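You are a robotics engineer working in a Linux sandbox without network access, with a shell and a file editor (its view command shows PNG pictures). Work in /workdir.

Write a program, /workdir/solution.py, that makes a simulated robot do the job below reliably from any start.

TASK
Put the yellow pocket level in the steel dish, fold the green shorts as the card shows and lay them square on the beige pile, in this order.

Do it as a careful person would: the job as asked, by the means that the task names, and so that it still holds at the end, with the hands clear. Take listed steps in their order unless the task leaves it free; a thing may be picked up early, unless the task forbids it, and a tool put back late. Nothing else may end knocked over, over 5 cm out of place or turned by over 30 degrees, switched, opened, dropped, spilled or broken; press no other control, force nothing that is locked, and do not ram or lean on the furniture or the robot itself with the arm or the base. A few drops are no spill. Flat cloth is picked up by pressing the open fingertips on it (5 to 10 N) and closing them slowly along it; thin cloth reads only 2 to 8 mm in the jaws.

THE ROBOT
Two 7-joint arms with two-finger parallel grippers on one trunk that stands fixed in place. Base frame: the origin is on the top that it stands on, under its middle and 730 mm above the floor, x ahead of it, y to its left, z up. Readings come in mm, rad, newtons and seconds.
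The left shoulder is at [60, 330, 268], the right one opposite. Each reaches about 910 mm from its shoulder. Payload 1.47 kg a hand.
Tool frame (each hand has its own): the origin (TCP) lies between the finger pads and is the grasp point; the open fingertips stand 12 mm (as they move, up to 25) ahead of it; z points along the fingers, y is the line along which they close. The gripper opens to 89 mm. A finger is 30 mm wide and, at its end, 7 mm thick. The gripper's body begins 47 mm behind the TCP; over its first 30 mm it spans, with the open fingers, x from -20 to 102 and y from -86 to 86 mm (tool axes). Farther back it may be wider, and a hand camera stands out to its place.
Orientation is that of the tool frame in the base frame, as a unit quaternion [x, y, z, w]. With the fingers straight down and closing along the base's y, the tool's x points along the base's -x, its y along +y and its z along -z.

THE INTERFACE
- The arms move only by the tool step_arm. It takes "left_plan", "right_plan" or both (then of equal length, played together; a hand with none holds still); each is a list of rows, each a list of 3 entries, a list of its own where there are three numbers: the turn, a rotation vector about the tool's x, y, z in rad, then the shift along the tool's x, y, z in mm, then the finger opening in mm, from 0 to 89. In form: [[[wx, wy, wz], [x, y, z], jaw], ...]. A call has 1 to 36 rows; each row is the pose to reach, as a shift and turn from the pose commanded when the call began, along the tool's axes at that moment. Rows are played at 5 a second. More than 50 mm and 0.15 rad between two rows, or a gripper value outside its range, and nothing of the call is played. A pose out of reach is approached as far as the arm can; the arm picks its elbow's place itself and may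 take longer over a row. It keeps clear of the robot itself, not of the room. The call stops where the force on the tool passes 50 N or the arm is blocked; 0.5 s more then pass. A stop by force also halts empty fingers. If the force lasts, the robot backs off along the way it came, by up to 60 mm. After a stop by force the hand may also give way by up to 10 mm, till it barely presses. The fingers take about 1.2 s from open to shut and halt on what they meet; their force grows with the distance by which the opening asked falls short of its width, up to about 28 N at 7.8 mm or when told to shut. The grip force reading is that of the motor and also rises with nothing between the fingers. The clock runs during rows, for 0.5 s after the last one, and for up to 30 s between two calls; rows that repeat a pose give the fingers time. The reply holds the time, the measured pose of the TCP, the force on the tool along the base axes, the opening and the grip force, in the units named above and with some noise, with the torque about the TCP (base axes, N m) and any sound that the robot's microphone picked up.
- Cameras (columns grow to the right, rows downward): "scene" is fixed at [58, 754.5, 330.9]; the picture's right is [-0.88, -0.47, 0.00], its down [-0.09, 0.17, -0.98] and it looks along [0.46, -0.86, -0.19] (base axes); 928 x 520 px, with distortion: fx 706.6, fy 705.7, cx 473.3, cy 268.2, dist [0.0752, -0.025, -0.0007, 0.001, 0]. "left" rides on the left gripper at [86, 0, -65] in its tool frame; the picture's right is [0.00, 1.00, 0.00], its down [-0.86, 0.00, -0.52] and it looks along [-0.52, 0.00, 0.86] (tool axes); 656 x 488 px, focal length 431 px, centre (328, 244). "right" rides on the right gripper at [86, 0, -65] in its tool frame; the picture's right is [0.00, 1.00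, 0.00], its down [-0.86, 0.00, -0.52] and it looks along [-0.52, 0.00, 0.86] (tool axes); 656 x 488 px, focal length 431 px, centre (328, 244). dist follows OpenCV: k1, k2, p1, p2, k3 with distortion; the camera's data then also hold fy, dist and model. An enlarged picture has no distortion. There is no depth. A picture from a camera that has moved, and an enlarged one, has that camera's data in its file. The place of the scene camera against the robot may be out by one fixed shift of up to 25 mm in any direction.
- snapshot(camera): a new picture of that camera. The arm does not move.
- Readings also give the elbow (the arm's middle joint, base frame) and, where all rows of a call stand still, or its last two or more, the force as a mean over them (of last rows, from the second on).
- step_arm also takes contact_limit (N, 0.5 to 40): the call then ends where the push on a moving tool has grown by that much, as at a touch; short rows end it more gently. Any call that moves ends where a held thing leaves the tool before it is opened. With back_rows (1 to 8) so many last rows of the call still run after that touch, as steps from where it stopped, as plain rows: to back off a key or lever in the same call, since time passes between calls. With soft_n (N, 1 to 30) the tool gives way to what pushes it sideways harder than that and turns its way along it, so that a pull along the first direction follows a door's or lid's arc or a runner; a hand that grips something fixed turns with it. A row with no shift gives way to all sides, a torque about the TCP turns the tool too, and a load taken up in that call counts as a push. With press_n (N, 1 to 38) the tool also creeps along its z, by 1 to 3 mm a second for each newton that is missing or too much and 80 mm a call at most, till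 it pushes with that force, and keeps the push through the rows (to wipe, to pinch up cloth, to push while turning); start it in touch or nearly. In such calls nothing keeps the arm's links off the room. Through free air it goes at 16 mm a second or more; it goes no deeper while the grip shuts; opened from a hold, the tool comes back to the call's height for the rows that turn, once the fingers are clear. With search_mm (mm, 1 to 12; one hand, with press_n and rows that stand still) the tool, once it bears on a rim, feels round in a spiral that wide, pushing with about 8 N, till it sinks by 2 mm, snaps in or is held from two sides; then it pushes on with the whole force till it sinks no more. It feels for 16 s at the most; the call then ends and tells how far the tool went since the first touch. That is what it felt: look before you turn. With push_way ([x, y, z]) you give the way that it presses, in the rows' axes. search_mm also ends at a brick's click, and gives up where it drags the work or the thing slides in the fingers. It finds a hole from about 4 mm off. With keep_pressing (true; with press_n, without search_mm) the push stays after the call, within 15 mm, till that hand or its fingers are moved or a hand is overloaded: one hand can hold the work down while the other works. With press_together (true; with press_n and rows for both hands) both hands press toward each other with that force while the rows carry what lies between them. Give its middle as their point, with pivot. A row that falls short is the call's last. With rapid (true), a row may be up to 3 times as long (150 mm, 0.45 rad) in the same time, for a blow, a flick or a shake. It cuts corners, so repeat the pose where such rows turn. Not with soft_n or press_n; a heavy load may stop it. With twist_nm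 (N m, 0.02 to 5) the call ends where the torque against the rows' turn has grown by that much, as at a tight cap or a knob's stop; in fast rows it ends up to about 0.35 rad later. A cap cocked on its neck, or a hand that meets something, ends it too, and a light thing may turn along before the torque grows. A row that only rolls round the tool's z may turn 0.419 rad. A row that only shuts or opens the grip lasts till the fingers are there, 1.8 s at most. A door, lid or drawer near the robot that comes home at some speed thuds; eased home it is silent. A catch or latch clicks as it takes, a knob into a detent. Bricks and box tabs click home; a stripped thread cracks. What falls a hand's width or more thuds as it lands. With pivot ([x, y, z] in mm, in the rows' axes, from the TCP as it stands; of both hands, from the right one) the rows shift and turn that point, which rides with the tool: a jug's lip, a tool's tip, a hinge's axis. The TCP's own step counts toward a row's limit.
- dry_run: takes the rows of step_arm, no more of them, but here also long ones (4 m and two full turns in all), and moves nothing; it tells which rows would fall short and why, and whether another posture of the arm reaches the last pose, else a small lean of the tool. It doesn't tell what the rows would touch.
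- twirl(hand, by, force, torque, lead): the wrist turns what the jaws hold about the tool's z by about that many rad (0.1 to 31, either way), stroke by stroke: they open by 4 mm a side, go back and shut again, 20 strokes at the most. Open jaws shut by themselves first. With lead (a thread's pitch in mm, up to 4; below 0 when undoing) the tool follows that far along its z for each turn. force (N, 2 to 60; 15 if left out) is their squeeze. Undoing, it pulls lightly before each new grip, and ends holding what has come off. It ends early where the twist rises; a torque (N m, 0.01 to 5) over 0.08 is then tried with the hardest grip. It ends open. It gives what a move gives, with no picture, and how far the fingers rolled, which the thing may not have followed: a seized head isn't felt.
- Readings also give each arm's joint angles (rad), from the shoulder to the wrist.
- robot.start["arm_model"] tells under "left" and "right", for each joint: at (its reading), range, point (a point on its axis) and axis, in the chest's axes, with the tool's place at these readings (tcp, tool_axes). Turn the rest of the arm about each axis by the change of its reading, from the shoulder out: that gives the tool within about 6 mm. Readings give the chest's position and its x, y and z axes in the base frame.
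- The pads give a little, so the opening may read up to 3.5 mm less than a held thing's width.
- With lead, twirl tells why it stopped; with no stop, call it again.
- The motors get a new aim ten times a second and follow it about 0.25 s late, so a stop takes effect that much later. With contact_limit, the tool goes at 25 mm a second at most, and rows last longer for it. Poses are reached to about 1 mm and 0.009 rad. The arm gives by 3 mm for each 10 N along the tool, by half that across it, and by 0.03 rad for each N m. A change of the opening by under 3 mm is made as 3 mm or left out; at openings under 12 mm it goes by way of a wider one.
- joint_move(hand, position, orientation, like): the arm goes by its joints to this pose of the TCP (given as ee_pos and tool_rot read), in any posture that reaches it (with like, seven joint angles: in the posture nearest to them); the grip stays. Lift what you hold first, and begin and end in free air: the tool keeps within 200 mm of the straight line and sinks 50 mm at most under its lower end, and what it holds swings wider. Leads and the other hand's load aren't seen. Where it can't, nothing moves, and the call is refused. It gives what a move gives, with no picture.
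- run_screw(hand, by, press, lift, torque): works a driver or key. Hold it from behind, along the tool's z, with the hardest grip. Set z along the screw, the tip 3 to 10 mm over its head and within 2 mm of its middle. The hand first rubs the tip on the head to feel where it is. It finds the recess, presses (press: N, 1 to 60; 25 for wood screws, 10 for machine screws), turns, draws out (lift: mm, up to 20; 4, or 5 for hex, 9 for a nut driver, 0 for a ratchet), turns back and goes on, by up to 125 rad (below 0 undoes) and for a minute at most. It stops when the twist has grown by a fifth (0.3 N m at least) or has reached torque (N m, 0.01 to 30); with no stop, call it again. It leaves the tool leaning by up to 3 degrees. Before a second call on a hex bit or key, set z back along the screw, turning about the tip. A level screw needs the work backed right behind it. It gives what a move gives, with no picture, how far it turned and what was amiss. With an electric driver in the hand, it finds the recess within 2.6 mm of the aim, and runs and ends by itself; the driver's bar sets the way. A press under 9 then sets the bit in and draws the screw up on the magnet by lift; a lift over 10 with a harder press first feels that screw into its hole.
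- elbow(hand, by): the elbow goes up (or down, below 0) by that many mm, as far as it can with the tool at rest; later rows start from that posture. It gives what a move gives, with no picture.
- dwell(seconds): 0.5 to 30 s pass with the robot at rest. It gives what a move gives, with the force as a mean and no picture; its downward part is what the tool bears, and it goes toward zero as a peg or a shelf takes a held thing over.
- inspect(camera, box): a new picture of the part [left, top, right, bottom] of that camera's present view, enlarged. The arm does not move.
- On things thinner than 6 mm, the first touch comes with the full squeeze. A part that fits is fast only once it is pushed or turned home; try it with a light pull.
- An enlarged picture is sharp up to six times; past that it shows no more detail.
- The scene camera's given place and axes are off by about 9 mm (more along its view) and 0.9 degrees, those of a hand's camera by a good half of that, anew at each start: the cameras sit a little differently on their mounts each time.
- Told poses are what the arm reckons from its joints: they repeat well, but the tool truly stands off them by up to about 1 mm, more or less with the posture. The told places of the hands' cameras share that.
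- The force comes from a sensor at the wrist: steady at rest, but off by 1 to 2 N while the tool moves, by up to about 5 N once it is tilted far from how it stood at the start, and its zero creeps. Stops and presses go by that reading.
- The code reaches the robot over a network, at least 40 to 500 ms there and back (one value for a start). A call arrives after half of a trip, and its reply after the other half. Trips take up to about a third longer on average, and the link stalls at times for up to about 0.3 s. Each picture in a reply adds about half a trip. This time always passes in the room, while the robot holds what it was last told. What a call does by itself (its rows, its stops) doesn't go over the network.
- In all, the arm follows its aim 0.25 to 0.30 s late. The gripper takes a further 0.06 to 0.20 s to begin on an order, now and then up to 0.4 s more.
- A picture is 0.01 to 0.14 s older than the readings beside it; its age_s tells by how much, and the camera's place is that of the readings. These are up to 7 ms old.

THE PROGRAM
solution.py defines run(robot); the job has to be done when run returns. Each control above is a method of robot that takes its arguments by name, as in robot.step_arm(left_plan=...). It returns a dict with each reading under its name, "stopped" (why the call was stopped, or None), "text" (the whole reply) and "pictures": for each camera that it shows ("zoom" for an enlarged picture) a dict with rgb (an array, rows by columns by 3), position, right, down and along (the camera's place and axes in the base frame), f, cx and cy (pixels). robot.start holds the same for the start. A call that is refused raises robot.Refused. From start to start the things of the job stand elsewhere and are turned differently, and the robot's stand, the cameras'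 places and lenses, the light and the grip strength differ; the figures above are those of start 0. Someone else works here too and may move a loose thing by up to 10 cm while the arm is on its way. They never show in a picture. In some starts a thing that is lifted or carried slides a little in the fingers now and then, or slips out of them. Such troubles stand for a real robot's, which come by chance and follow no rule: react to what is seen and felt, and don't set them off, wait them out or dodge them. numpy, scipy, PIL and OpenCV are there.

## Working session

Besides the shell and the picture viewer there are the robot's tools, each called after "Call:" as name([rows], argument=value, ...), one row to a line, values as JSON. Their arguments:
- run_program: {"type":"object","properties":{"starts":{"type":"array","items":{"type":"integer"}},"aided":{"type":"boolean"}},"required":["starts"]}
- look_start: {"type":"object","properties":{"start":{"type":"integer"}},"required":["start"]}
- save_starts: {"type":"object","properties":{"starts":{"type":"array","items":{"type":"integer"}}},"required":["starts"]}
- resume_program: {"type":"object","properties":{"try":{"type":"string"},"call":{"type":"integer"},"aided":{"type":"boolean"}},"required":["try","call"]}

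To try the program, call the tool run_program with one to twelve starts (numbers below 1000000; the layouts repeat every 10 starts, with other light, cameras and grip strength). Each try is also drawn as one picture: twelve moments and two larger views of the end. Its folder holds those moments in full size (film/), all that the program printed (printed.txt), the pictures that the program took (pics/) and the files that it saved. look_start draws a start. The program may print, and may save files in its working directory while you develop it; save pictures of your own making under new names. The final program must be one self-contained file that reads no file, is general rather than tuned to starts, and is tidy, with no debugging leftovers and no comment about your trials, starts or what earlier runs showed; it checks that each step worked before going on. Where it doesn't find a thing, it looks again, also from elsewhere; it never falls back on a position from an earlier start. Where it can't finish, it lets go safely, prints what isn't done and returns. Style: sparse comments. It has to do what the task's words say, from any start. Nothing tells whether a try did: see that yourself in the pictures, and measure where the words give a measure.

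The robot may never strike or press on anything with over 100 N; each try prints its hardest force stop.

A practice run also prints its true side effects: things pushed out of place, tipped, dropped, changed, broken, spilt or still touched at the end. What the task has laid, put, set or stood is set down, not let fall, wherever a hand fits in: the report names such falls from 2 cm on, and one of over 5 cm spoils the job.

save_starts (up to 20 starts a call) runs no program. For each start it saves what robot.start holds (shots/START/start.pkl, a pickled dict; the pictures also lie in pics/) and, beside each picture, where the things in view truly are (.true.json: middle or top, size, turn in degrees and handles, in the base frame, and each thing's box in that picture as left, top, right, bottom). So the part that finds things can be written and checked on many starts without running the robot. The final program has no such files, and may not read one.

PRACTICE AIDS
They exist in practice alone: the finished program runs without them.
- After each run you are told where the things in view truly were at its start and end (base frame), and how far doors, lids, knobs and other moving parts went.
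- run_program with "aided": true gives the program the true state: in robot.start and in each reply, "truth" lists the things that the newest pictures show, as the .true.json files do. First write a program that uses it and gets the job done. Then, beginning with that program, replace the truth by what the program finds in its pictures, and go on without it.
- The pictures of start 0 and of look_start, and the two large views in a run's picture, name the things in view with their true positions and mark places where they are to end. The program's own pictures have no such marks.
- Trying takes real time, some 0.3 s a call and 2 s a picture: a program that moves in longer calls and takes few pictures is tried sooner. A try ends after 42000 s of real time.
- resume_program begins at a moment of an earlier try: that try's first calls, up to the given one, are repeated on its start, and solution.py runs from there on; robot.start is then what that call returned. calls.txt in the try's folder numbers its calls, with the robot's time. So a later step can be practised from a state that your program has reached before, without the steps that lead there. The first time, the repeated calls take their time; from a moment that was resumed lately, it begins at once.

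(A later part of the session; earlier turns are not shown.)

```bash
cd /workdir && cat src/c_cloth.py src/z_dev.py; ls; ls tries | tail -40
```

```text
# The shorts' outline

Corner = namedtuple("Corner", "point ahead behind")  # with the ways of its two edges, counter-clockwise


def shorts_in(view, z=6):
    outlines = view.outlines(view.green(), z)
    return outlines[0] if outlines and area(outlines[0]) > 20000 else None


def bends(outline, k=12):
    a, b = outline - np.roll(outline, k, 0), np.roll(outline, -k, 0) - outline
    return np.degrees(np.arctan2(a[:, 0] * b[:, 1] - a[:, 1] * b[:, 0], (a * b).sum(1)))


def corner_at(outline, i):
    ahead, behind = (unit(np.diff(outline.take([i + 4 * s, i + 25 * s], 0, mode="wrap"), axis=0)[0]) for s in (1, -1))
    return Corner(outline[i], ahead, behind)


def corner_near(outline, point, reach=25):
    near = norm(outline - point) < reach
    return corner_at(outline, int(np.argmax(np.where(near, bends(outline), -999)))) if near.any() else None


def outermost(outline, direction):
    return corner_near(outline, outline[np.argmax(outline @ way(direction))])


def sharp_bends(outline, least=38):
    bend = bends(outline)
    return np.flatnonzero((bend > least) & (bend >= np.max([np.roll(bend, k) for k in range(-10, 11)], axis=0)))


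def bow(outline, i, j):
    """How far the outline between two of its points lies inside their chord."""
    part = outline.take(np.arange(i, i + (j - i) % len(outline) + 1), 0, mode="wrap")
    return (part - outline[i]) @ perp(unit(outline[j] - outline[i]))


def crotch(outline):
    """The way in which the gap between the legs opens, if one shows."""
    hull = np.sort(cv2.convexHull(np.float32(outline), returnPoints=False).ravel())
    i, j = max(zip(hull, np.roll(hull, -1)), key=lambda ends: bow(outline, *ends).max())
    return perp(unit(outline[i] - outline[j])) if bow(outline, i, j).max() > 85 else None


def find_waist(outline, direction):
    """The corners, counter-clockwise, of a waistband that lies open on one side of the outline."""
    if area(outline) < 100000:
        return None
    bend, n, legs, best = bends(outline), len(outline), crotch(outline), None
    shortest, longest, roundest = (295, 380, 42) if legs is None else (275, 405, 64)
    for i in sharp_bends(outline, 30):
        for j in sharp_bends(outline, 30):
            chord = outline[j] - outline[i]
            inward = perp(unit(chord))
            if not shortest < norm(chord) < longest or inward @ way(direction) > -0.7 or legs is not None and inward @ legs < 0.72:
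                continue
            sag = bow(outline, i, j)
            seams = min(unit(outline[(i - 55) % n] - outline[i]) @ inward, unit(outline[(j + 55) % n] - outline[j]) @ inward)
            score = bend[i] + bend[j] - np.abs(sag).max()
            if -roundest < sag.min() and sag.max() < 42 and seams > 0.7 and (best is None or score > best[0]):
                best = score, (corner_at(outline, i), corner_at(outline, j))


def inside(outline, points):
    contour = np.float32(outline)
    return np.array([cv2.pointPolygonTest(contour, (float(x), float(y)), False) > 0 for x, y in points])


def inner_hems(view, body, seam=0.0):
    """The legs' inner hem corners, left then right, in a frame on the waistband that points away from the legs."""
    along, across = np.arange(-540.0, -340.0, 2.0), seam + np.arange(-130.0, 131.0, 2.0)
    grid = body.out(np.dstack(np.meshgrid(along, across, indexing="ij")))
    cloth = cv2.medianBlur((view.from_above(view.green(), grid, 4) > 0.5).astype(np.uint8), 5) > 0
    ends = np.where(cloth.any(0), along[cloth.argmax(0)], 0)
    hem = max(np.percentile(ends[side], 20) for side in (across > seam + 40, across < seam - 40))
    bare = across[ends > hem + 34]
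    runs = [run for run in np.split(bare, np.flatnonzero(np.diff(bare) > 3) + 1) if len(run)]
    gap = min(runs, key=lambda run: np.abs(run - seam).min()) if runs else [seam]
    strips = [(ends[np.abs(across - edge - side * 26) < 12], edge) for side, edge in ((1, gap[-1]), (-1, gap[0]))]
    if hem > -385 or not all(len(strip) and np.median(strip) < -385 for strip, _ in strips):
        return None
    return np.array([[np.median(strip), edge] for strip, edge in strips])


def folded_edge(outline, yaw):
    """A frame on the far end of the straight edge of shorts that lie leg on leg, pointing to the waist."""
    frame = Frame(middle(outline), yaw)
    for _ in range(4):
        local = frame.into(outline)
        top = np.percentile(local[:, 0], 94)
        stations = np.arange(top - 260, top - 40, 10)
        edge = [local[np.abs(local[:, 0] - s) < 5, 1].max(initial=-500) for s in stations]
        slope, offset = np.polyfit(stations, edge, 1)
        frame = Frame(frame.out([top, offset + slope * top]), frame.yaw + np.degrees(np.arctan(slope)))
    return frame


def span_at(local, x):
    """The right and left ends of an outline's cross-section."""
    band = local[np.abs(local[:, 0] - x) < 8, 1]
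    return (band.min(), band.max()) if len(band) else (0.0, 0.0)


def untidiness(outline, pile):
    """By about how many mm an outline misses that of a pair folded neatly on the pile; below 0 if it doesn't."""
    local = pile.into(outline)
    proud = np.array([FOLDED_BOX[0] - local.min(0), local.max(0) - FOLDED_BOX[1]])
    frame, miss = fitted(FOLDED, outline, pile)
    log("   proud", proud.ravel(), "size", proud.sum(0), "turn %.1f miss %.1f" % (wrap(frame.yaw - pile.yaw), miss))  #dev
    return max(proud.max() - 16, -proud.min() - 22, (np.abs(proud.sum(0)) - [20, 17]).max(), 3 * (abs(wrap(frame.yaw - pile.yaw)) - 7), 3 * (miss - 9))


# ---- development overlay
import time, builtins, traceback
np.set_printoptions(precision=1, suppress=True, linewidth=220)
GHOST = False
LIMIT = 11000
FORCE = False
V = {}
T0 = time.time()
_log = open("log.txt", "w")
STATE = {"n": 0, "ghost": None, "truth": None, "slid": False}

def log(*a):
    builtins.print(*a, file=_log, flush=True)

def fs(f):
    return "None" if f is None else "(%.0f,%.0f,%.1f)" % (*f.origin, f.yaw)

def note(job, tag):
    A = job.arms
    log("  ", tag, "t=%.1f real=%.0f" % (A.last["time_s"], time.time() - T0), *["| %s %s g%.1f F%s" % (h[0], A.measured(h)[0].round().astype(int).tolist(), A.gap(h), A.force(h).round(1).tolist()) for h in HANDS if A.jaw[h] < 88 or tag == "touch" and A.pos(h)[2] < 100])

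def tr(job, *names):
    for t in STATE["truth"] or []:
        if any(n in t["name"] for n in names):
            log("      T", t["name"][:12], *["%s=%s" % (k, str(t[k]).replace(".0", "").replace(" ", "")) for k in ("centre", "top", "yaw", "own_corners", "top_z", "lies_open") if k in t])

class Spy:
    def __init__(self, robot): self._r = robot
    def __getattr__(self, k): return getattr(self._r, k)
    def snapshot(self, **kw):
        r = self._r.snapshot(**kw)
        STATE["truth"] = r.get("truth")
        return r

def keep(job, tag, outline, *marks, z=6):
    STATE["n"] += 1
    v = job.view
    c = v.on_level(np.array([v.c]), z)[0]
    half, mm = (260, 0.8) if tag == "F" else (360, 1.1)
    s = np.arange(half, -half, -mm)
    U, W = np.meshgrid(s, s, indexing="ij")
    px = v.pixel(np.dstack([c[0] + U, c[1] + W, np.full_like(U, z)])).astype(np.float32)
    im = cv2.remap(v.rgb, px[..., 0], px[..., 1], cv2.INTER_LINEAR)[:, :, ::-1].copy()
    for m, col in zip(marks, ((255, 80, 0), (0, 0, 255))):
        cv2.polylines(im, [((half - (m - c))[:, ::-1] / mm).round().astype(np.int32)], True, col, 1)
    cv2.imwrite("k%02d%s.png" % (STATE["n"], tag), im)
    log("== k%02d%s t=%.1f real=%.0f area %.0f" % (STATE["n"], tag, job.arms.last["time_s"], time.time() - T0, area(outline)))
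    tr(job, "green", "beige")
    if time.time() - T0 > LIMIT and tag in "AHBC" or FORCE and STATE.get("F") and tag == "H":
        raise Enough()
    if tag == "F": STATE["F"] = True

class Enough(BaseException):
    pass

def again(job):
    log("PASSED")
    if FORCE: raise Trouble("once more")

def troubled(job):
    if GHOST and STATE.get("tried"): raise Enough()
    STATE["tried"] = True

def glance(job):
    if not GHOST:
        STATE["truth"] = job.arms.robot.snapshot(camera="scene").get("truth"); tr(job, "green")

def pressing(press):
    return {} if GHOST else {"press_n": press}

def ghost_floor(arms, hand):
    return 125 if GHOST and STATE.get("cloth") else -99

def ghost(job, kind, frame, side=1):
    if not GHOST: return
    P = {"T": [(0, -side * 130), (90, side * 30), (90, side * 300), (-90, side * 300), (-90, side * 30)],
         "B": [(20, side * 260), (-150, side * 240), (-320, side * 158), (-230, -side * 30), (-100, -side * 60), (-100, -side * 240), (20, -side * 260)],
         "H": [(445, 175), (220, 235), (0, 180), (0, -180), (220, -235), (445, -175)],
         "C": [(25, 178), (-200, 240), (-410, 245), (-435, 35), (-230, 0), (-435, -35), (-410, -245), (-200, -240), (25, -178)],
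         "D": [(-240, 20), (-250, -250), (0, -232), (250, -160), (250, 20)], "F": FOLDED}[kind]
    P = resampled(frame.out(np.array(P, float)))
    STATE["ghost"] = P if area(P) > 0 else P[::-1]

def ghost_outline(job, outline):
    STATE["cloth"] = True
    return STATE["ghost"] if GHOST and STATE["ghost"] is not None else outline

def ghost_hems(hems, after=False):
    return np.array([[-455., 8 if after else 35], [-450, -8 if after else -35]]) if GHOST else hems

def setup(robot):
    V.update(variant(robot))
    log("variant", V)
    if GHOST:
        Arms.holds = lambda self, hand: self.jaw[hand] == 0
    inner = Job.fold
    def fold(self):
        try: return inner(self)
        except (Trouble, robot.Refused) as e: log("END", e); raise
        except Enough: log("END enough"); raise Trouble("enough")
        except Exception: log(traceback.format_exc()); raise
    Job.fold = fold
__pycache__
build.py
dev
final_044.py
pics
runs
shots
solution.py
src
src_029
src_036
src_039
src_040
src_044
start0
tmpls: cannot access 'tries': No such file or directory
```

```bash
cd /workdir && ls runs | tail -60 | tr '\n' ' '; echo; cat tmp/fin.py; cat tmp/seq.py; cat tmp/plan3.py
```

```text
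036_start164 036_start165 036_start166 036_start167 036_start168 036_start169 036_start175 036_start176 037_start161 037_start164 037_start165 037_start168 039_start180 039_start181 039_start182 039_start183 039_start184 039_start185 039_start186 039_start187 039_start188 039_start189 039_start194 039_start196 041_start200 041_start201 041_start202 041_start203 041_start204 041_start205 041_start206 041_start207 041_start208 041_start209 041_start214 041_start216 043_start220 043_start221 043_start222 043_start223 043_start224 043_start225 043_start226 043_start227 043_start228 043_start229 043_start232 043_start233 044_start240 044_start241 044_start242 044_start243 044_start244 044_start245 044_start246 044_start247 044_start248 044_start249 044_start254 044_start258 
# every look at the pile of a final-build run: the pile as found before, and the folds on it
exec(open('/workdir/tmp/p.py').read())
import os
log=lambda *a:None
def pics(d):
    T={int(l.split()[0]):float(l.split()[1]) for l in open(d+'/calls.txt') if l[0].isdigit()}
    return [(f,json.load(open(f[:-4]+'.json'))) for f in sorted(glob.glob(d+'/pics/*t.png')) if '000_' not in f]
def tile(v,pile,txt):
    im=rect(v,pile.out([130,-150]),pile.yaw,230,1.0,44)
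    for P,col in ((FOLDED,(255,80,0)),(np.array([[-9.5,-312.5],[268.5,-312.5],[268.5,4.5],[-9.5,4.5]]),(0,0,255))):
        cv2.polylines(im,[(230-(P-[130,-150])[:,::-1]).round().astype(np.int32)],True,col,1)
    cv2.putText(im,txt,(5,22),0,0.8,(0,0,255),2); return im
if __name__=='__main__':
    run,mode=sys.argv[1:3]; tiles=[]
    for d in sorted(glob.glob(f'/workdir/runs/{run}_start*')):
        pile=None; rows=[]; fresh=0
        for f,j in pics(d):
            z=j['position'][2]
            if 'left' in f[-9:] and abs(z-590)<5:
                p=find_pile(load(f))
                if p: pile=p; print(d[-3:],os.path.basename(f)[:3],'pile',fs(p))
                else: print(d[-3:],os.path.basename(f)[:3],'pile not found')
                fresh=2
            elif 'left' in f[-9:] and abs(z-558)<7 and pile and fresh:
                v=load(f); o=v.outlines(v.clear_green(),44)[0]; l=pile.into(o); fresh-=1
                fr,miss=fitted(FOLDED,o,pile); pr=np.r_[FOLDED_BOX[0]-l.min(0),l.max(0)-FOLDED_BOX[1]]
                print('   ',os.path.basename(f)[:3],'proud',pr,'size',np.ptp(l,axis=0),'turn %.1f miss %.1f untidy %.1f'%(wrap(fr.yaw-pile.yaw),miss,untidiness(o,pile)))
                t=tile(v,pile,d[-3:]+' '+os.path.basename(f)[:3])
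                if fresh==1: rows.append(t)
                else: rows[-1]=t
        tiles+=rows[-1:] if mode=='last' else rows[:-1] if '258' not in d else rows
    while len(tiles)%4: tiles.append(tiles[0]*0)
    cv2.imwrite('/workdir/tmp/a.png',np.vstack([np.hstack(tiles[i:i+4]) for i in range(0,len(tiles),4)]))
exec(open('/workdir/tmp/fin.py').read().split("if __name__")[0])
def over_(v,txt,half=340,mm=2.2):
    c=v.on_level(np.array([v.c]),6)[0]; im=rect(v,c,0,half,mm,6); cv2.putText(im,txt,(3,16),0,0.55,(0,0,255),2); return im
def grid(tiles,n):
    while len(tiles)%n: tiles.append(tiles[0]*0)
    cv2.imwrite('/workdir/tmp/a.png',np.vstack([np.hstack(tiles[i:i+n]) for i in range(0,len(tiles),n)]))
if __name__=='__main__':
    tiles=[]
    for d in sorted(glob.glob(f'/workdir/runs/{sys.argv[1]}_start*')):
        P=pics(d); lastC=None; armed=False
        for f,j in P:
            z=j['position'][2]
            if abs(z-680)<5: lastC=f
            if 'left' in f[-9:] and abs(z-590)<5: armed=True; continue
            if armed and abs(z-620)<5:
                armed=False; v=load(f); o=shorts_in(v,8); e=folded_edge(o,-10 if middle(o)[1]>-100 else -45); l=e.into(o)
                L,W,(hem,ins),hip=-l[:,0].min(),-span_at(l,-275)[0],span_at(l,-400),span_at(l,-150)[0]
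                ok=445<L<505 and 250<W<295 and 100000<area(o)<126000 and hip>-266 and -50<ins<15
                print(d[-3:],os.path.basename(f)[:3],'L %.0f W %.0f A %.0f hip %.0f hem %.0f ins %.0f waist %.0f'%(L,W,area(o)/1000,hip,hem,ins,span_at(l,-30)[0]),'ok' if ok else 'BAD')
                if not ok or d[-3:] in('246','248'):
                    tiles+= [over_(load(lastC),d[-3:]+' C'),over_(v,d[-3:]+' '+os.path.basename(f)[:3]+(' ok' if ok else ' BAD'))]
    grid(tiles,6)
exec(open('/workdir/tmp/plan.py').read().split('rows=[]')[0])
ims=[]
for var in eval(sys.argv[2]):
  V.clear(); V.update(var); print(V)
  for k in [int(a) for a in sys.argv[1]]:
    site=Site(chain,*[Frame(*f) for f in sites[k]]); t0=time.time(); print('L',k,end='')
    right=np.array([-13,-190.]); lay=half_lay(right)
    out=[]; log=lambda *a: out.extend(a)
    a,b=next(site.tracks(lay)); f=a[0]; tr=a+b
    im=base(site,k); draw(im,f,lay)
    cv2.polylines(im,[px(np.array([t.out(FOLD_GRIP) for t in tr]))],False,(255,0,255),1)
    cv2.polylines(im,[px(np.array([t.out(FOLD_GRIP+right) for t in a]))],False,(0,0,0),1)
    cv2.polylines(im,[px(b[0].out(FOLDED))],True,(200,200,0),1)
    lean=[np.degrees(norm(split(chain['right'].leaning(at(g.out(s['right'][:2]),s['right'][2]),tool(90)))[1])) for g,s in [(f,s) for s in lay.stations[1:3]]+[(a[-2],lay.stations[-1])]]
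    print(*out[1:],'yaws',np.round([f.yaw,a[-2].yaw,b[0].yaw,site.pile.yaw]),'lean',np.round(lean),'%.1fs'%(time.time()-t0))
    ims.append(im)
while len(ims)%5: ims.append(ims[0]*0)
cv2.imwrite('/workdir/tmp/a.png',np.vstack([np.hstack(ims[i:i+5]) for i in range(0,len(ims),5)]))
```

```bash
cd /workdir && cat src/a_geo.py | sed -n 1,60p; cat src/d_arms.py
```

```text
"""Puts the pocket level in the dish, then spreads and folds the shorts and lays them on the pile.

Lengths are in mm and angles in degrees, in the robot's base frame.
"""
from collections import namedtuple
from contextlib import suppress

import cv2
import numpy as np
from scipy.optimize import least_squares
from scipy.spatial import cKDTree
from scipy.spatial.transform import Rotation as Rot

HANDS = ("left", "right")
OTHER = {"left": "right", "right": "left"}
SIDE = {"left": 1.0, "right": -1.0}
CAMERA_AT = np.array([86.0, 0.0, -65.0])
CAMERA_TILT = 31.15
WRIST, WRIST_OFFSET, WRIST_RANGE = 247.0, 76.0, (142.0, 638.0)
DOWN = np.array([0.0, 0.0, -1.0])
OPEN = 89.0
SAFE = 300.0
WORK_DEPTH, BACK_WALL = 590.0, 700.0
PATIENCE = 1050.0  # seconds after which no new fold is begun

LEVEL = np.array([80.0, 18.0, 31.0])
DISH = np.array([130.0, 100.0, 20.0])
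CARD = np.array([160.0, 420.0])
CARD_LEAN, CARD_TOP = 0.62, 260.0
PILE_TOP = 32.0
HOLD = 48.0
# Outline of a folded pair from the corner where its two folds meet: x toward the waistband, y to the left.
FOLDED = np.array([[0, 0], [-12, -265], [15, -281], [45, -290], [160, -306], [180, -300], [193, -286], [193, -210],
                   [212, -201], [248, -200], [264, -188], [266, 0]], float)
FOLDED_BOX = np.array([[-7.0, -306.0], [266.0, 4.0]])
# Where the left hand holds the folded shorts, the way of a pull that doesn't turn them, and how soon they fall in behind any other.
FOLD_GRIP = np.array([45.0, -32.0])
DRAG_WAY, DRAG_LENGTH = 131.0, 190.0
# By how much the folded shorts lag behind the hands when laid down, and when the right hand pushes them round.
LAY_LAG, PUSH_LAG = 2.0, 19.5


class Trouble(Exception):
    """A step did not come out as it should; the job can be taken up again."""


# Geometry

def wrap(deg):
    return (deg + 180.0) % 360.0 - 180.0


def norm(v):
    return np.linalg.norm(v, axis=-1)


def unit(v):
    v = np.asarray(v, float)
    return v / (norm(v) + 1e-12)



# The arms

class Chain:
    """One arm's joints and reach."""

    def __init__(self, start, hand):
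        model, chest = start["arm_model"][hand], np.array(start["chest position"], float)
        self.side, self.home, self.range = SIDE[hand], np.array(model["at"]), np.array(model["range"])
        self.points = np.array(model["point"]) + chest
        self.axes = np.array([unit(axis) for axis in model["axis"]])
        self.tcp, self.R = np.array(model["tcp"]) + chest, Rot.from_matrix(np.array(model["tool_axes"]).T).as_matrix()
        self.shoulder = self.points[0]

    def forward(self, q):
        R, t = np.eye(3), np.zeros(3)
        for joint, point in zip(Rot.from_rotvec(self.axes * (q - self.home)[:, None]).as_matrix(), self.points):
            t = t + R @ (point - joint @ point)
            R = R @ joint
        return R @ self.tcp + t, R @ self.R

    def bearing(self, p):
        d = np.asarray(p)[..., :2] - self.shoulder[:2]
        return np.degrees(np.arctan2(d[..., 1], d[..., 0]))

    def spin(self, p, heading):
        """About what the last joint reads."""
        return wrap(heading - self.bearing(p))

    def posture(self, p, R):
        """Joint angles with the elbow up."""
        wrist = p - WRIST * R[:, 2]
        rest = self.side * np.radians([-self.bearing(wrist), 0, 0, 0, 0, 0, self.spin(wrist, split(R)[0])]) + [0, -0.2, 0, 1.7, 0, 1.3, 0]
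        low, high = self.range[:, 0] + 0.06, self.range[:, 1] - 0.06
        rest = np.clip(rest, low + 0.01, high - 0.01)

        def miss(q):
            tcp, axes = self.forward(q)
            return np.r_[tcp - p, 300 * Rot.from_matrix(axes.T @ R).as_rotvec(), (q - rest) * [0.5, 0.02, 60, 0.02, 0.1, 0.02, 0.05]]

        return least_squares(miss, rest, bounds=(low, high), max_nfev=60).x

    def excess(self, p, pointing):
        """By how much the wrist would be too far from the shoulder or, below 0, too near to it."""
        d = p - WRIST * pointing - self.shoulder
        along = (d * pointing).sum(-1, keepdims=True)
        far = np.hypot(along[..., 0], norm(d - along * pointing) - WRIST_OFFSET) - WRIST_RANGE[1]
        near = norm(d[..., :2]) - WRIST_OFFSET * np.abs(pointing[..., 2]) - WRIST_RANGE[0] + np.maximum(0, 0.15 * d[..., 2])
        return np.where(far > 0, far, np.minimum(near, 0))

    def leaning(self, p, R):
        """The orientation nearest to R with which the arm reaches p."""
        sign, out = np.sign(self.excess(p, R[:, 2])), p[:2] - self.shoulder[:2]
        if sign == 0:
            return R
        low, high = 0.0, 62.0
        for _ in range(8):
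            mid = (low + high) / 2
            low, high = (mid, high) if sign * self.excess(p, swung(R, out, sign * mid)[:, 2]) > 0 else (low, mid)
        return swung(R, out, sign * high)


def aimed(eye, heading):
    """The tool pose that puts its camera at `eye`, looking straight down."""
    R = tool(heading) @ turn("y", CAMERA_TILT)
    return eye - R @ CAMERA_AT, R


def parking(hand):
    return np.array([300, SIDE[hand] * 440, 400]), tool(0), OPEN


class Arms:
    """Moves in the base frame. A goal maps hands to (position, orientation, jaw); None or nothing keeps what is."""

    def __init__(self, robot):
        self.robot, self.last = robot, robot.start
        self.chain = {hand: Chain(robot.start, hand) for hand in HANDS}
        self.jaw = {hand: min(self.gap(hand), OPEN) for hand in HANDS}
        self.told = {hand: self.measured(hand) for hand in HANDS}
        self.wanted = {hand: self.told[hand][1] for hand in HANDS}
        self.camera_shift = {hand: np.zeros(2) for hand in HANDS}
        self.tints = {hand: [] for hand in HANDS}

    def measured(self, hand):
        return np.array(self.last[hand + "_ee_pos"], float), Rot.from_quat(self.last[hand + "_tool_rot"]).as_matrix()

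    def pos(self, hand):
        return self.told[hand][0].copy()

    def gap(self, hand):
        return float(self.last[hand + "_finger_gap"])

    def force(self, hand):
        return np.array(self.last[hand + "_force"], float)

    def holds(self, hand):
        return self.jaw[hand] == 0 and self.gap(hand) > 1.5

    def look(self, hand):
        """Wide views teach the camera's colour cast, which a close one may not show."""
        view = View(self.robot.snapshot(camera=hand)["pictures"][hand], self.camera_shift[hand], self.tints[hand])
        if view.pos[2] > 400:
            self.tints[hand].append(view.tint)
        return view

    def plans(self, poses):
        plans = {}
        for hand, rows in poses.items():
            (p0, R0), last, plan = self.told[hand], np.zeros(3), []
            for p, R, jaw in rows:
                short = Rot.from_matrix(R0.T @ R).as_rotvec()
                last = min((short, short - 2 * np.pi * unit(short)), key=lambda by: norm(by - last))
                plan.append([last.tolist(), (R0.T @ (p - p0)).tolist(), float(jaw)])
            plans[hand + "_plan"] = plan
        return plans

    def play(self, poses, **options):
        """Plays rows of (position, orientation, jaw) and tells whether they were all reached."""
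        while any(poses.values()):
            count = min(next((i for i, row in enumerate(rows[:36]) if i and Rot.from_matrix(self.told[hand][1].T @ row[1]).magnitude() > 2.7), 36)
                        for hand, rows in poses.items())
            part, poses = {hand: rows[:count] for hand, rows in poses.items()}, {hand: rows[count:] for hand, rows in poses.items()}
            self.last = self.robot.step_arm(**self.plans(part), **options)
            reached = not self.last["stopped"] and "out of reach" not in self.last["text"]
            if not reached: log("   !!", self.last["stopped"], *[l for l in self.last["text"].split("\n") if "reach" in l][:3])  #dev
            for hand, rows in part.items():
                p, R, jaw = rows[-1]
                self.jaw[hand] = min(self.gap(hand), OPEN) if self.last["stopped"] and jaw != self.jaw[hand] else jaw
                self.told[hand] = (p, R) if reached and "press_n" not in options else self.measured(hand)
            if not reached:
                return False
        return True

    def leg(self, hand, start, end, count):
        """Rows between two poses, turning the way round that the last joint allows."""
        chain, rows = self.chain[hand], []
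        ends = []
        for p, R, jaw in (start, end):
            heading, swing = split(R)
            wrist = p - WRIST * R[:, 2]
            ends.append(np.r_[p, chain.bearing(wrist) + chain.spin(wrist, heading), swing, jaw])
        for v in np.linspace(*ends, count + 1):
            rows.append((v[:3], chain.leaning(v[:3], Rot.from_rotvec(v[4:7]).as_matrix() @ tool(v[3])), v[7]))
        return rows

    def route(self, goals, step, most_turn):
        """The rows that lead through the goals, and the orientations asked for at the end."""
        hands = sorted({hand for goal in goals for hand in goal})
        asked = {hand: (self.pos(hand), self.wanted[hand], self.jaw[hand]) for hand in hands}
        now, poses = {}, {hand: [] for hand in hands}
        for hand, (p, R, jaw) in asked.items():
            astray = Rot.from_matrix(self.told[hand][1].T @ self.chain[hand].leaning(p, R)).magnitude() > 0.012
            now[hand] = (p, self.told[hand][1] if astray else R, jaw)
        for goal in goals:
            asked = {hand: [old if new is None else np.array(new, float) for old, new in zip(asked[hand], (*goal.get(hand, ()), None, None, None))]
                     for hand in hands}
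            asked = {h: (np.array([*v[0][:2], max(v[0][2], -99 if most_turn == 0.5 else ghost_floor(self, h))]), *v[1:]) for h, v in asked.items()}  #dev
            count = max(1, int(np.ceil(max(norm(asked[hand][0] - now[hand][0]) for hand in hands) / step)))
            for _ in range(12):
                legs = {hand: self.leg(hand, now[hand], asked[hand], count) for hand in hands}
                worst = max(Rot.from_matrix(a[1].T @ b[1]).magnitude() for rows in legs.values() for a, b in zip(rows, rows[1:]))
                if worst <= most_turn:
                    break
                count = min(int(np.ceil(count * worst / most_turn)), 100)
            for hand in hands:
                poses[hand] += legs[hand][1:]
            now = asked
        return poses, {hand: asked[hand][1] for hand in hands}

    def go(self, *goals, step=48.0, hold=0, **options):
        poses, asked = self.route(goals, step, 0.38 if options.get("rapid") else 0.135)
        self.wanted.update(asked)
        return self.play({hand: rows + rows[-1:] * hold for hand, rows in poses.items()}, **options)

    def take_stock(self, hands):
        """After a press the hands are not quite where they were told to be; this is for when they are in free air again."""
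        for hand in hands:
            self.told[hand] = self.measured(hand)[0], self.told[hand][1]

    def lower(self, hand, z, limit):
        """Goes down to a height, or till a touch is felt twice at the same place."""
        free = self.force(hand)[2]
        for _ in range(5):
            before = self.pos(hand)[2]
            if self.go({hand: (at(self.pos(hand), z),)}, contact_limit=limit):
                return
            if not self.last["stopped"]:
                break
            if before - self.pos(hand)[2] < 3:
                return
        # Close to its own shoulder the arm only gets down in plain rows.
        while self.pos(hand)[2] > z + 1 and self.force(hand)[2] < free + limit / 2:
            if not self.go({hand: (at(self.pos(hand), max(z, self.pos(hand)[2] - 6)),)}, hold=1):
                return

    def reaches(self, *goals):
        poses = self.route(goals, 130, 0.5)[0]
        try:
            text = self.robot.dry_run(**self.plans({hand: rows[:36] for hand, rows in poses.items()}))["text"]
        except self.robot.Refused:
            return True
        if "short" in text: log("   ??", text.replace("\n", " / ")[:330])  #dev
        return "short" not in text

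    def ready_for(self, *goals):
        """Whether the hands can go on through the goals, if need be after a change of posture."""
        if self.reaches(*goals):
            return True
        for hand in goals[0]:
            self.jump(hand, self.pos(hand), self.wanted[hand])
        return self.reaches(*goals)

    def swing(self, hand, p, R):
        """Goes by the joints and tells whether the arm has ended in its usual posture."""
        lean = self.chain[hand].leaning(p, R)
        usual = self.chain[hand].posture(p, lean)
        self.last = self.robot.joint_move(hand=hand, position=p.tolist(), orientation=Rot.from_matrix(lean).as_quat().tolist(), like=usual.tolist())
        self.told[hand], self.wanted[hand] = self.measured(hand), R
        if np.abs(usual - self.last[hand + "_joint angles"])[:5].max() > 0.5: log("   !! posture", hand, np.degrees(usual).round(), np.degrees(self.last[hand + "_joint angles"]).round())  #dev
        return np.abs(usual - self.last[hand + "_joint angles"])[:5].max() < 1.0

    def jump(self, hand, p, R):
        with suppress(self.robot.Refused):
            if not self.swing(hand, p, R):
                self.swing(hand, *parking(hand)[:2])
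                self.swing(hand, p, R)
        if norm(self.pos(hand) - p) >= 10: log("   !! refused jump", hand, p)  #dev
        return norm(self.pos(hand) - p) < 10

    def away(self, hand, p, R, distance, by):
        return norm(self.pos(hand) - p) > distance or Rot.from_matrix(self.wanted[hand].T @ R).magnitude() > by

    def travel(self, goal):
        """Takes empty hands to their goals; long ways lead over a safe height and end in a fresh posture."""
        far = [hand for hand, (p, R, _) in goal.items() if self.away(hand, p, R, 130, 0.6)]
        heights = {hand: SAFE if hand in far else p[2] for hand, (p, _, _) in goal.items()}
        rise = {hand: (at(self.pos(hand), z), None, goal[hand][2]) for hand, z in heights.items() if self.pos(hand)[2] < min(z, SAFE) - 20}
        if rise:
            self.go(rise, step=100, hold=1, rapid=True)
        across = {hand: (at(goal[hand][0], max(goal[hand][0][2], SAFE)), goal[hand][1]) for hand in far}
        for _ in range(2):
            across = {hand: pose for hand, pose in across.items() if self.pos(hand)[2] < 110 or not self.jump(hand, *pose)}
        if across and not self.go(across):
            raise Trouble("a hand can't get to its place")
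        rest = {hand: (p, R, jaw) for hand, (p, R, jaw) in goal.items() if self.away(hand, p, R, 4, 0.02) or jaw != self.jaw[hand]}
        if rest and not self.go(rest, step=100, hold=1, rapid=True):
            raise Trouble("a hand can't get to its place")
        log("   q", *[(h[0], np.degrees(self.last[h + "_joint angles"]).round().astype(int).tolist()) for h in goal if abs(self.pos(h)[2] - 400) > 2])  #dev
```

```bash
cd /workdir && for d in runs/041_start* runs/043_start* runs/039_start*; do echo "== ${d##*/}"; grep -E "beige|track askew|^== k..F|proud" $d/log.txt | sed 's/own_corners.*//' | cut -c1-140 | awk '!s[$0]++' | head -12; done 2>&1 | cut -c1-150 | head -230
```

```text
== 041_start200
      T folded beige centre=[345,255,24] yaw=-95
      T folded beige centre=[325,249,8] yaw=-97
   track askew -0.0 pushed 0 lengths [0. 0.] pulls [135.7 142.7]
   track askew -0.1 pushed 0 lengths [35.5  0. ] pulls [102.8 142.8]
   track askew -0.3 pushed 0 lengths [34.4  0. ] pulls [159.7 103.3]
   track askew -0.1 pushed 18 lengths [0. 0.] pulls [112.5 154.9]
   track askew -0.1 pushed 15 lengths [46.  0.] pulls [98.7 94.4]
   track askew -0.0 pushed 17 lengths [33.7  0. ] pulls [149.7 133.7]
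== k07F t=303.8 real=6734 area 68240
   proud [  7.6 -11.9  -5.6   0.5] size [  2.  -11.4] turn 2.0 miss 5.4
== k08F t=329.4 real=7136 area 69530
   proud [  7.9 -10.2  -4.9   2.4] size [ 3.  -7.8] turn 2.4 miss 4.4
== 041_start201
      T folded beige centre=[227,604,24] yaw=-95
      T folded beige centre=[207,599,8] yaw=-98
== 041_start202
      T folded beige centre=[326,499,24] yaw=-104
      T folded beige centre=[313,501,8] yaw=-107
   track askew -0.0 pushed 0 lengths [12.  0.] pulls [120.8 120.3]
   track askew -0.0 pushed 0 lengths [47.5  0. ] pulls [133.8 151.4]
   track askew -0.4 pushed 0 lengths [81.8  0. ] pulls [122.4 103.1]
   track askew 0.1 pushed 0 lengths [59.9  0. ] pulls [101.4 127.6]
   track askew -0.5 pushed 0 lengths [104.6   0. ] pulls [107.9 141.5]
   track askew -1.1 pushed 8 lengths [41.3  0. ] pulls [149.1 109.2]
== k07F t=358.7 real=6218 area 62612
   proud [ 15.2 -27.1 -17.5  -6.7] size [ -2.3 -33.7] turn -1.2 miss 10.6
== 041_start203
      T folded beige centre=[355,509,24] yaw=-98
      T folded beige centre=[337,506,8] yaw=-100
   track askew -0.3 pushed 6 lengths [0. 0.] pulls [132.  135.8]
   track askew -0.1 pushed 11 lengths [44.9  0. ] pulls [ 99.5 134.6]
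   track askew -0.7 pushed 15 lengths [97.  0.] pulls [ 97.7 103.2]
   track askew -1.0 pushed 19 lengths [12.2  0. ] pulls [110.5 135.4]
   track askew 0.7 pushed 27 lengths [88.4  0. ] pulls [ 99.  125.6]
   track askew -0.3 pushed 24 lengths [50.7  0. ] pulls [111.6 120.2]
== k07F t=342.9 real=6048 area 65432
   proud [ 15.9 -20.5 -13.2   1.7] size [  2.7 -18.8] turn -1.3 miss 7.4
== k08F t=373.6 real=6571 area 66809
   proud [ 17.6 -21.2 -14.7  -1. ] size [  2.9 -22.2] turn -0.7 miss 6.3
== 041_start204
   track askew -2.0 pushed 15 lengths [ 57.  132.6] pulls [ 85.  140.7]
   track askew -1.0 pushed 15 lengths [  8.1 159.4] pulls [ 70.4 143.3]
   track askew 0.2 pushed 20 lengths [  0.  136.7] pulls [157.3 133.8]
   track askew -0.5 pushed 28 lengths [85.8 52.8] pulls [135.   96.6]
   track askew -0.1 pushed 25 lengths [108.4  98.7] pulls [ 93.9 140.5]
   track askew -0.8 pushed 23 lengths [ 93.2 138.1] pulls [ 84.9 151.1]
== k07F t=357.3 real=6736 area 69316
      T folded beige centre=[202,598,24] yaw=-67
   proud [ 18.8   7.6 -14.6  -3.4] size [4.2 4.2] turn -2.7 miss 4.3
== k08F t=390.1 real=7246 area 69786
   proud [ 21.    8.7 -14.8  -3.4] size [6.2 5.3] turn -2.6 miss 4.1
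      T folded beige centre=[202,597,24] yaw=-67
== 041_start205
   track askew -0.4 pushed 24 lengths [0. 0.] pulls [118.9 161.1]
   track askew -1.7 pushed 21 lengths [38.8  0. ] pulls [138.  115.7]
   track askew -1.3 pushed 25 lengths [67.6  0. ] pulls [114.  123.5]
   track askew -0.2 pushed 22 lengths [82.  0.] pulls [139.4  97.5]
   track askew -2.2 pushed 27 lengths [33.5  0. ] pulls [ 77.7 140.1]
   track askew -1.2 pushed 28 lengths [105.7   0. ] pulls [115.8 160.7]
== k07F t=326.8 real=6226 area 61050
      T folded beige centre=[355,545,24] yaw=-73
   proud [ 20.1 -28.7 -23.7   2.8] size [ -3.6 -25.9] turn -4.8 miss 12.1
      T folded beige centre=[338,538,8] yaw=-75
== 041_start206
   track askew 0.5 pushed 0 lengths [  0.  206.4] pulls [162.2 118.7]
   track askew -1.0 pushed 0 lengths [  0. 245.] pulls [159.7 121.9]
   track askew -0.2 pushed 0 lengths [  0.  242.8] pulls [137.4 117.3]
   track askew 2.3 pushed 0 lengths [  0.  224.2] pulls [ 98.7 130.1]
   track askew -0.7 pushed 18 lengths [ 49.3 251.8] pulls [103.9 123.9]
   track askew 0.3 pushed 17 lengths [ 66.8 205.2] pulls [113.6 110.3]
== k07F t=289.7 real=5640 area 69631
      T folded beige centre=[182,597,24] yaw=-98
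   proud [ 4.4 13.1  0.8  0.3] size [ 5.2 13.4] turn -0.6 miss 6.0
== k08F t=316.1 real=6013 area 70572
   proud [ 7.9 13.3  1.2 -1.8] size [ 9.1 11.6] turn -1.8 miss 5.4
      T folded beige centre=[165,594,8] yaw=-101
== 041_start207
      T folded beige centre=[310,507,24] yaw=-94
      T folded beige centre=[289,500,8] yaw=-97
   track askew -0.1 pushed 0 lengths [30.5  0. ] pulls [143.6 151.5]
   track askew -0.2 pushed 0 lengths [69.4  0. ] pulls [138.9 122.2]
   track askew -0.5 pushed 0 lengths [85.4  0. ] pulls [121.4 134.6]
   track askew -0.4 pushed 0 lengths [64.7  0. ] pulls [163.1 153.6]
   track askew -1.7 pushed 0 lengths [52.9  0. ] pulls [108.1 120.6]
   track askew 0.3 pushed 0 lengths [110.9   0. ] pulls [134.  100.8]
== k07F t=290.8 real=5494 area 69563
   proud [  6.4 -15.3  -8.1   0.6] size [ -1.7 -14.7] turn 1.1 miss 5.3
== k08F t=318.8 real=5890 area 70487
   proud [  6.  -15.2  -7.5  -0.4] size [ -1.5 -15.6] turn 1.2 miss 4.7
== 041_start208
      T folded beige centre=[369,318,24] yaw=-90
      T folded beige centre=[350,305,8] yaw=-93
   track askew -0.0 pushed 0 lengths [0. 0.] pulls [121.2 161.2]
   track askew 0.1 pushed 12 lengths [0. 0.] pulls [ 97.6 142.7]
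   track askew -0.1 pushed 15 lengths [46.  0.] pulls [98.7 94.4]
   track askew -0.4 pushed 0 lengths [30.8  0. ] pulls [ 90.9 147.2]
   track askew -0.4 pushed 25 lengths [33.2  0. ] pulls [129.4 162.4]
   track askew 0.0 pushed 20 lengths [81.8  0. ] pulls [ 85.8 153.2]
== k07F t=301.8 real=6320 area 74369
   proud [ 5.6  3.6 15.3  7.8] size [20.9 11.5] turn 4.1 miss 3.9
== k08F t=330.3 real=6849 area 75273
   proud [ 6.3  4.8 18.2  8.7] size [24.5 13.4] turn 4.0 miss 3.7
== 041_start209
      T folded beige centre=[306,510,24] yaw=-81
      T folded beige centre=[291,500,8] yaw=-83
   track askew -0.1 pushed 10 lengths [21.9  0. ] pulls [129.7 156.3]
   track askew 0.2 pushed 5 lengths [64.7  0. ] pulls [151.8 102.5]
   track askew -0.4 pushed 12 lengths [53.8  0. ] pulls [ 98.6 160.5]
   track askew 0.2 pushed 7 lengths [90.9  0. ] pulls [131.2 139.5]
   track askew -0.7 pushed 12 lengths [87.7  0. ] pulls [106.6 159.8]
   track askew -0.3 pushed 18 lengths [122.3   0. ] pulls [113.9 160. ]
== k07F t=312.3 real=5864 area 70261
   proud [ 14.5   3.2 -13.6  -1.3] size [0.9 1.9] turn -0.4 miss 6.3
== k08F t=342.1 real=6281 area 70676
   proud [ 14.6   3.4 -13.   -0.8] size [1.6 2.6] turn -0.5 miss 6.1
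== 041_start214
   track askew -2.0 pushed 15 lengths [ 57.  132.6] pulls [ 85.  140.7]
   track askew -1.0 pushed 15 lengths [  8.1 159.4] pulls [ 70.4 143.3]
   track askew 0.2 pushed 20 lengths [  0.  136.7] pulls [157.3 133.8]
   track askew -0.5 pushed 28 lengths [85.8 52.8] pulls [135.   96.6]
   track askew -0.1 pushed 25 lengths [108.4  98.7] pulls [ 93.9 140.5]
   track askew -0.8 pushed 23 lengths [ 93.2 138.1] pulls [ 84.9 151.1]
      T folded beige centre=[202,597,24] yaw=-67
      T folded beige centre=[181,593,8] yaw=-70
== 041_start216
      T folded beige centre=[182,597,24] yaw=-98
      T folded beige centre=[165,594,8] yaw=-101
   track askew 0.5 pushed 0 lengths [  0.  206.4] pulls [162.2 118.7]
   track askew -1.0 pushed 0 lengths [  0. 245.] pulls [159.7 121.9]
   track askew 2.3 pushed 0 lengths [  0.  224.2] pulls [ 98.7 130.1]
   track askew 0.6 pushed 16 lengths [ 94.  153.9] pulls [117.8 111.5]
   track askew -0.7 pushed 18 lengths [ 49.3 251.8] pulls [103.9 123.9]
   track askew 0.3 pushed 17 lengths [ 66.8 205.2] pulls [113.6 110.3]
== 043_start220
      T folded beige centre=[345,255,24] yaw=-95
      T folded beige centre=[325,249,8] yaw=-97
   track askew -0.0 pushed 0 lengths [0. 0.] pulls [135.7 142.7]
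   track askew -0.1 pushed 0 lengths [35.5  0. ] pulls [102.8 142.8]
   track askew -0.3 pushed 0 lengths [34.4  0. ] pulls [159.7 103.3]
   track askew -0.1 pushed 18 lengths [0. 0.] pulls [112.5 154.9]
   track askew -0.1 pushed 15 lengths [46.  0.] pulls [98.7 94.4]
   track askew -0.0 pushed 17 lengths [33.7  0. ] pulls [149.7 133.7]
== k07F t=313.6 real=6250 area 71613
   proud [-0.7 -8.6  6.6 -0.7] size [ 5.8 -9.3] turn 1.3 miss 4.8
== k08F t=341.8 real=6823 area 72454
   proud [ 0.5 -8.3  6.2 -0. ] size [ 6.7 -8.3] turn 1.1 miss 4.6
== 043_start221
   track askew -0.9 pushed 7 lengths [ 42.2 100.3] pulls [116.2 116.5]
   track askew 0.9 pushed 7 lengths [  0.  116.8] pulls [149.6 124.5]
   track askew -0.7 pushed 20 lengths [ 57.7 113.7] pulls [118.   96.8]
   track askew -0.8 pushed 12 lengths [107.  108.2] pulls [103.4 127.5]
   track askew 1.1 pushed 17 lengths [124.4  91.4] pulls [ 89.7 129.2]
   track askew 1.1 pushed 28 lengths [123.9  93.8] pulls [ 90.9 106.4]
== k07F t=309.7 real=6336 area 72611
      T folded beige centre=[227,604,24] yaw=-95
   proud [ 6.9 15.7 -8.8 -0.6] size [-1.8 15.1] turn 0.7 miss 5.5
== k08F t=336.1 real=6818 area 73142
   proud [  8.6  16.4 -10.2  -0.7] size [-1.6 15.7] turn 0.5 miss 5.4
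      T folded beige centre=[207,599,8] yaw=-98
== 043_start222
      T folded beige centre=[326,499,24] yaw=-104
      T folded beige centre=[313,501,8] yaw=-107
   track askew -0.1 pushed 0 lengths [34.8  0. ] pulls [125.  148.7]
   track askew -0.0 pushed 0 lengths [0. 0.] pulls [116.1 121.4]
   track askew -0.3 pushed 0 lengths [72.5  0. ] pulls [126.4 147.4]
   track askew -0.6 pushed 0 lengths [49.1  0. ] pulls [157.9 136.8]
   track askew 0.0 pushed 0 lengths [108.   0.] pulls [115.  114.7]
   track askew 0.1 pushed 0 lengths [59.9  0. ] pulls [101.4 127.6]
== k07F t=289.4 real=5416 area 83860
   proud [-3.6  8.2 33.  31.8] size [29.4 40. ] turn 1.3 miss 9.7
== 043_start223
      T folded beige centre=[355,509,24] yaw=-98
      T folded beige centre=[337,506,8] yaw=-100
   track askew -0.1 pushed 9 lengths [18.4  0. ] pulls [ 92.1 151.2]
   track askew -0.7 pushed 11 lengths [53.4  0. ] pulls [ 94.9 137.5]
   track askew -1.4 pushed 12 lengths [86.2  0. ] pulls [ 99.9 165.3]
   track askew -0.8 pushed 19 lengths [16.3  0. ] pulls [111.1 162.8]
   track askew -1.7 pushed 24 lengths [59.8  0. ] pulls [ 99.1 116.8]
   track askew 0.2 pushed 27 lengths [143.5   0. ] pulls [100.1 131.5]
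== k07F t=280.2 real=5316 area 66643
      T folded beige centre=[354,509,24] yaw=-98
   proud [  8.2 -10.3 -11.6  -0.4] size [ -3.3 -10.6] turn -1.4 miss 7.1
== k08F t=305.8 real=5808 area 68366
== 043_start224
   track askew -1.7 pushed 19 lengths [64.8 88.3] pulls [119.5 128. ]
   track askew -1.0 pushed 15 lengths [  8.1 159.4] pulls [ 70.4 143.3]
   track askew -0.1 pushed 25 lengths [108.4  98.7] pulls [ 93.9 140.5]
   track askew 1.3 pushed 23 lengths [ 78.6 162.1] pulls [ 69.1 150.6]
   track askew -0.6 pushed 15 lengths [55.8 81.3] pulls [105.5 152.5]
   track askew -1.0 pushed 9 lengths [  0.  131.1] pulls [ 88.3 148.4]
== k07F t=295.4 real=5608 area 74585
      T folded beige centre=[202,598,24] yaw=-67
   proud [10.  24.   8.6 -4.1] size [18.7 19.8] turn -3.4 miss 7.6
== k08F t=324.2 real=6069 area 75693
   proud [15.1 25.1 10.  -6.5] size [25.1 18.6] turn -4.6 miss 7.4
      T folded beige centre=[181,593,8] yaw=-70
== 043_start225
   track askew -0.5 pushed 24 lengths [0. 0.] pulls [123.8 112.6]
   track askew -0.2 pushed 22 lengths [82.  0.] pulls [139.4  97.5]
   track askew -1.7 pushed 21 lengths [38.8  0. ] pulls [138.  115.7]
   track askew -1.3 pushed 25 lengths [67.6  0. ] pulls [114.  123.5]
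   track askew -1.2 pushed 28 lengths [105.7   0. ] pulls [115.8 160.7]
   track askew -2.2 pushed 27 lengths [33.5  0. ] pulls [ 77.7 140.1]
== k07F t=296.8 real=5384 area 66424
      T folded beige centre=[355,545,24] yaw=-73
   proud [ -0.1 -10.7   3.4   5.9] size [ 3.3 -4.8] turn 1.7 miss 6.4
== k08F t=326.1 real=5871 area 67233
   proud [ 1.8 -9.9  4.8  6. ] size [ 6.7 -3.9] turn 1.6 miss 6.0
      T folded beige centre=[338,538,8] yaw=-75
== 043_start226
   track askew 0.5 pushed 0 lengths [  0.  206.4] pulls [162.2 118.7]
   track askew -1.0 pushed 0 lengths [  0. 245.] pulls [159.7 121.9]
   track askew 2.3 pushed 0 lengths [  0.  224.2] pulls [ 98.7 130.1]
   track askew -0.2 pushed 0 lengths [  0.  242.8] pulls [137.4 117.3]
   track askew -0.7 pushed 18 lengths [ 49.3 251.8] pulls [103.9 123.9]
   track askew 0.2 pushed 0 lengths [ 31.4 244. ] pulls [129.2 128.2]
== k07F t=340.7 real=6134 area 65925
      T folded beige centre=[182,597,24] yaw=-98
   proud [ 7.8  0.9 -8.9 -5.8] size [-1.1 -4.9] turn -1.7 miss 6.8
== k08F t=372.1 real=6751 area 66857
   proud [12.   1.4 -9.8 -5.2] size [ 2.2 -3.9] turn -1.2 miss 6.0
      T folded beige centre=[165,594,8] yaw=-101
== 043_start227
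      T folded beige centre=[310,507,24] yaw=-94
      T folded beige centre=[289,500,8] yaw=-97
   track askew -0.2 pushed 0 lengths [33.5  0. ] pulls [148.3 128.6]
   track askew -0.2 pushed 0 lengths [69.4  0. ] pulls [138.9 122.2]
   track askew -0.5 pushed 0 lengths [85.4  0. ] pulls [121.4 134.6]
   track askew -0.4 pushed 0 lengths [64.7  0. ] pulls [163.1 153.6]
```

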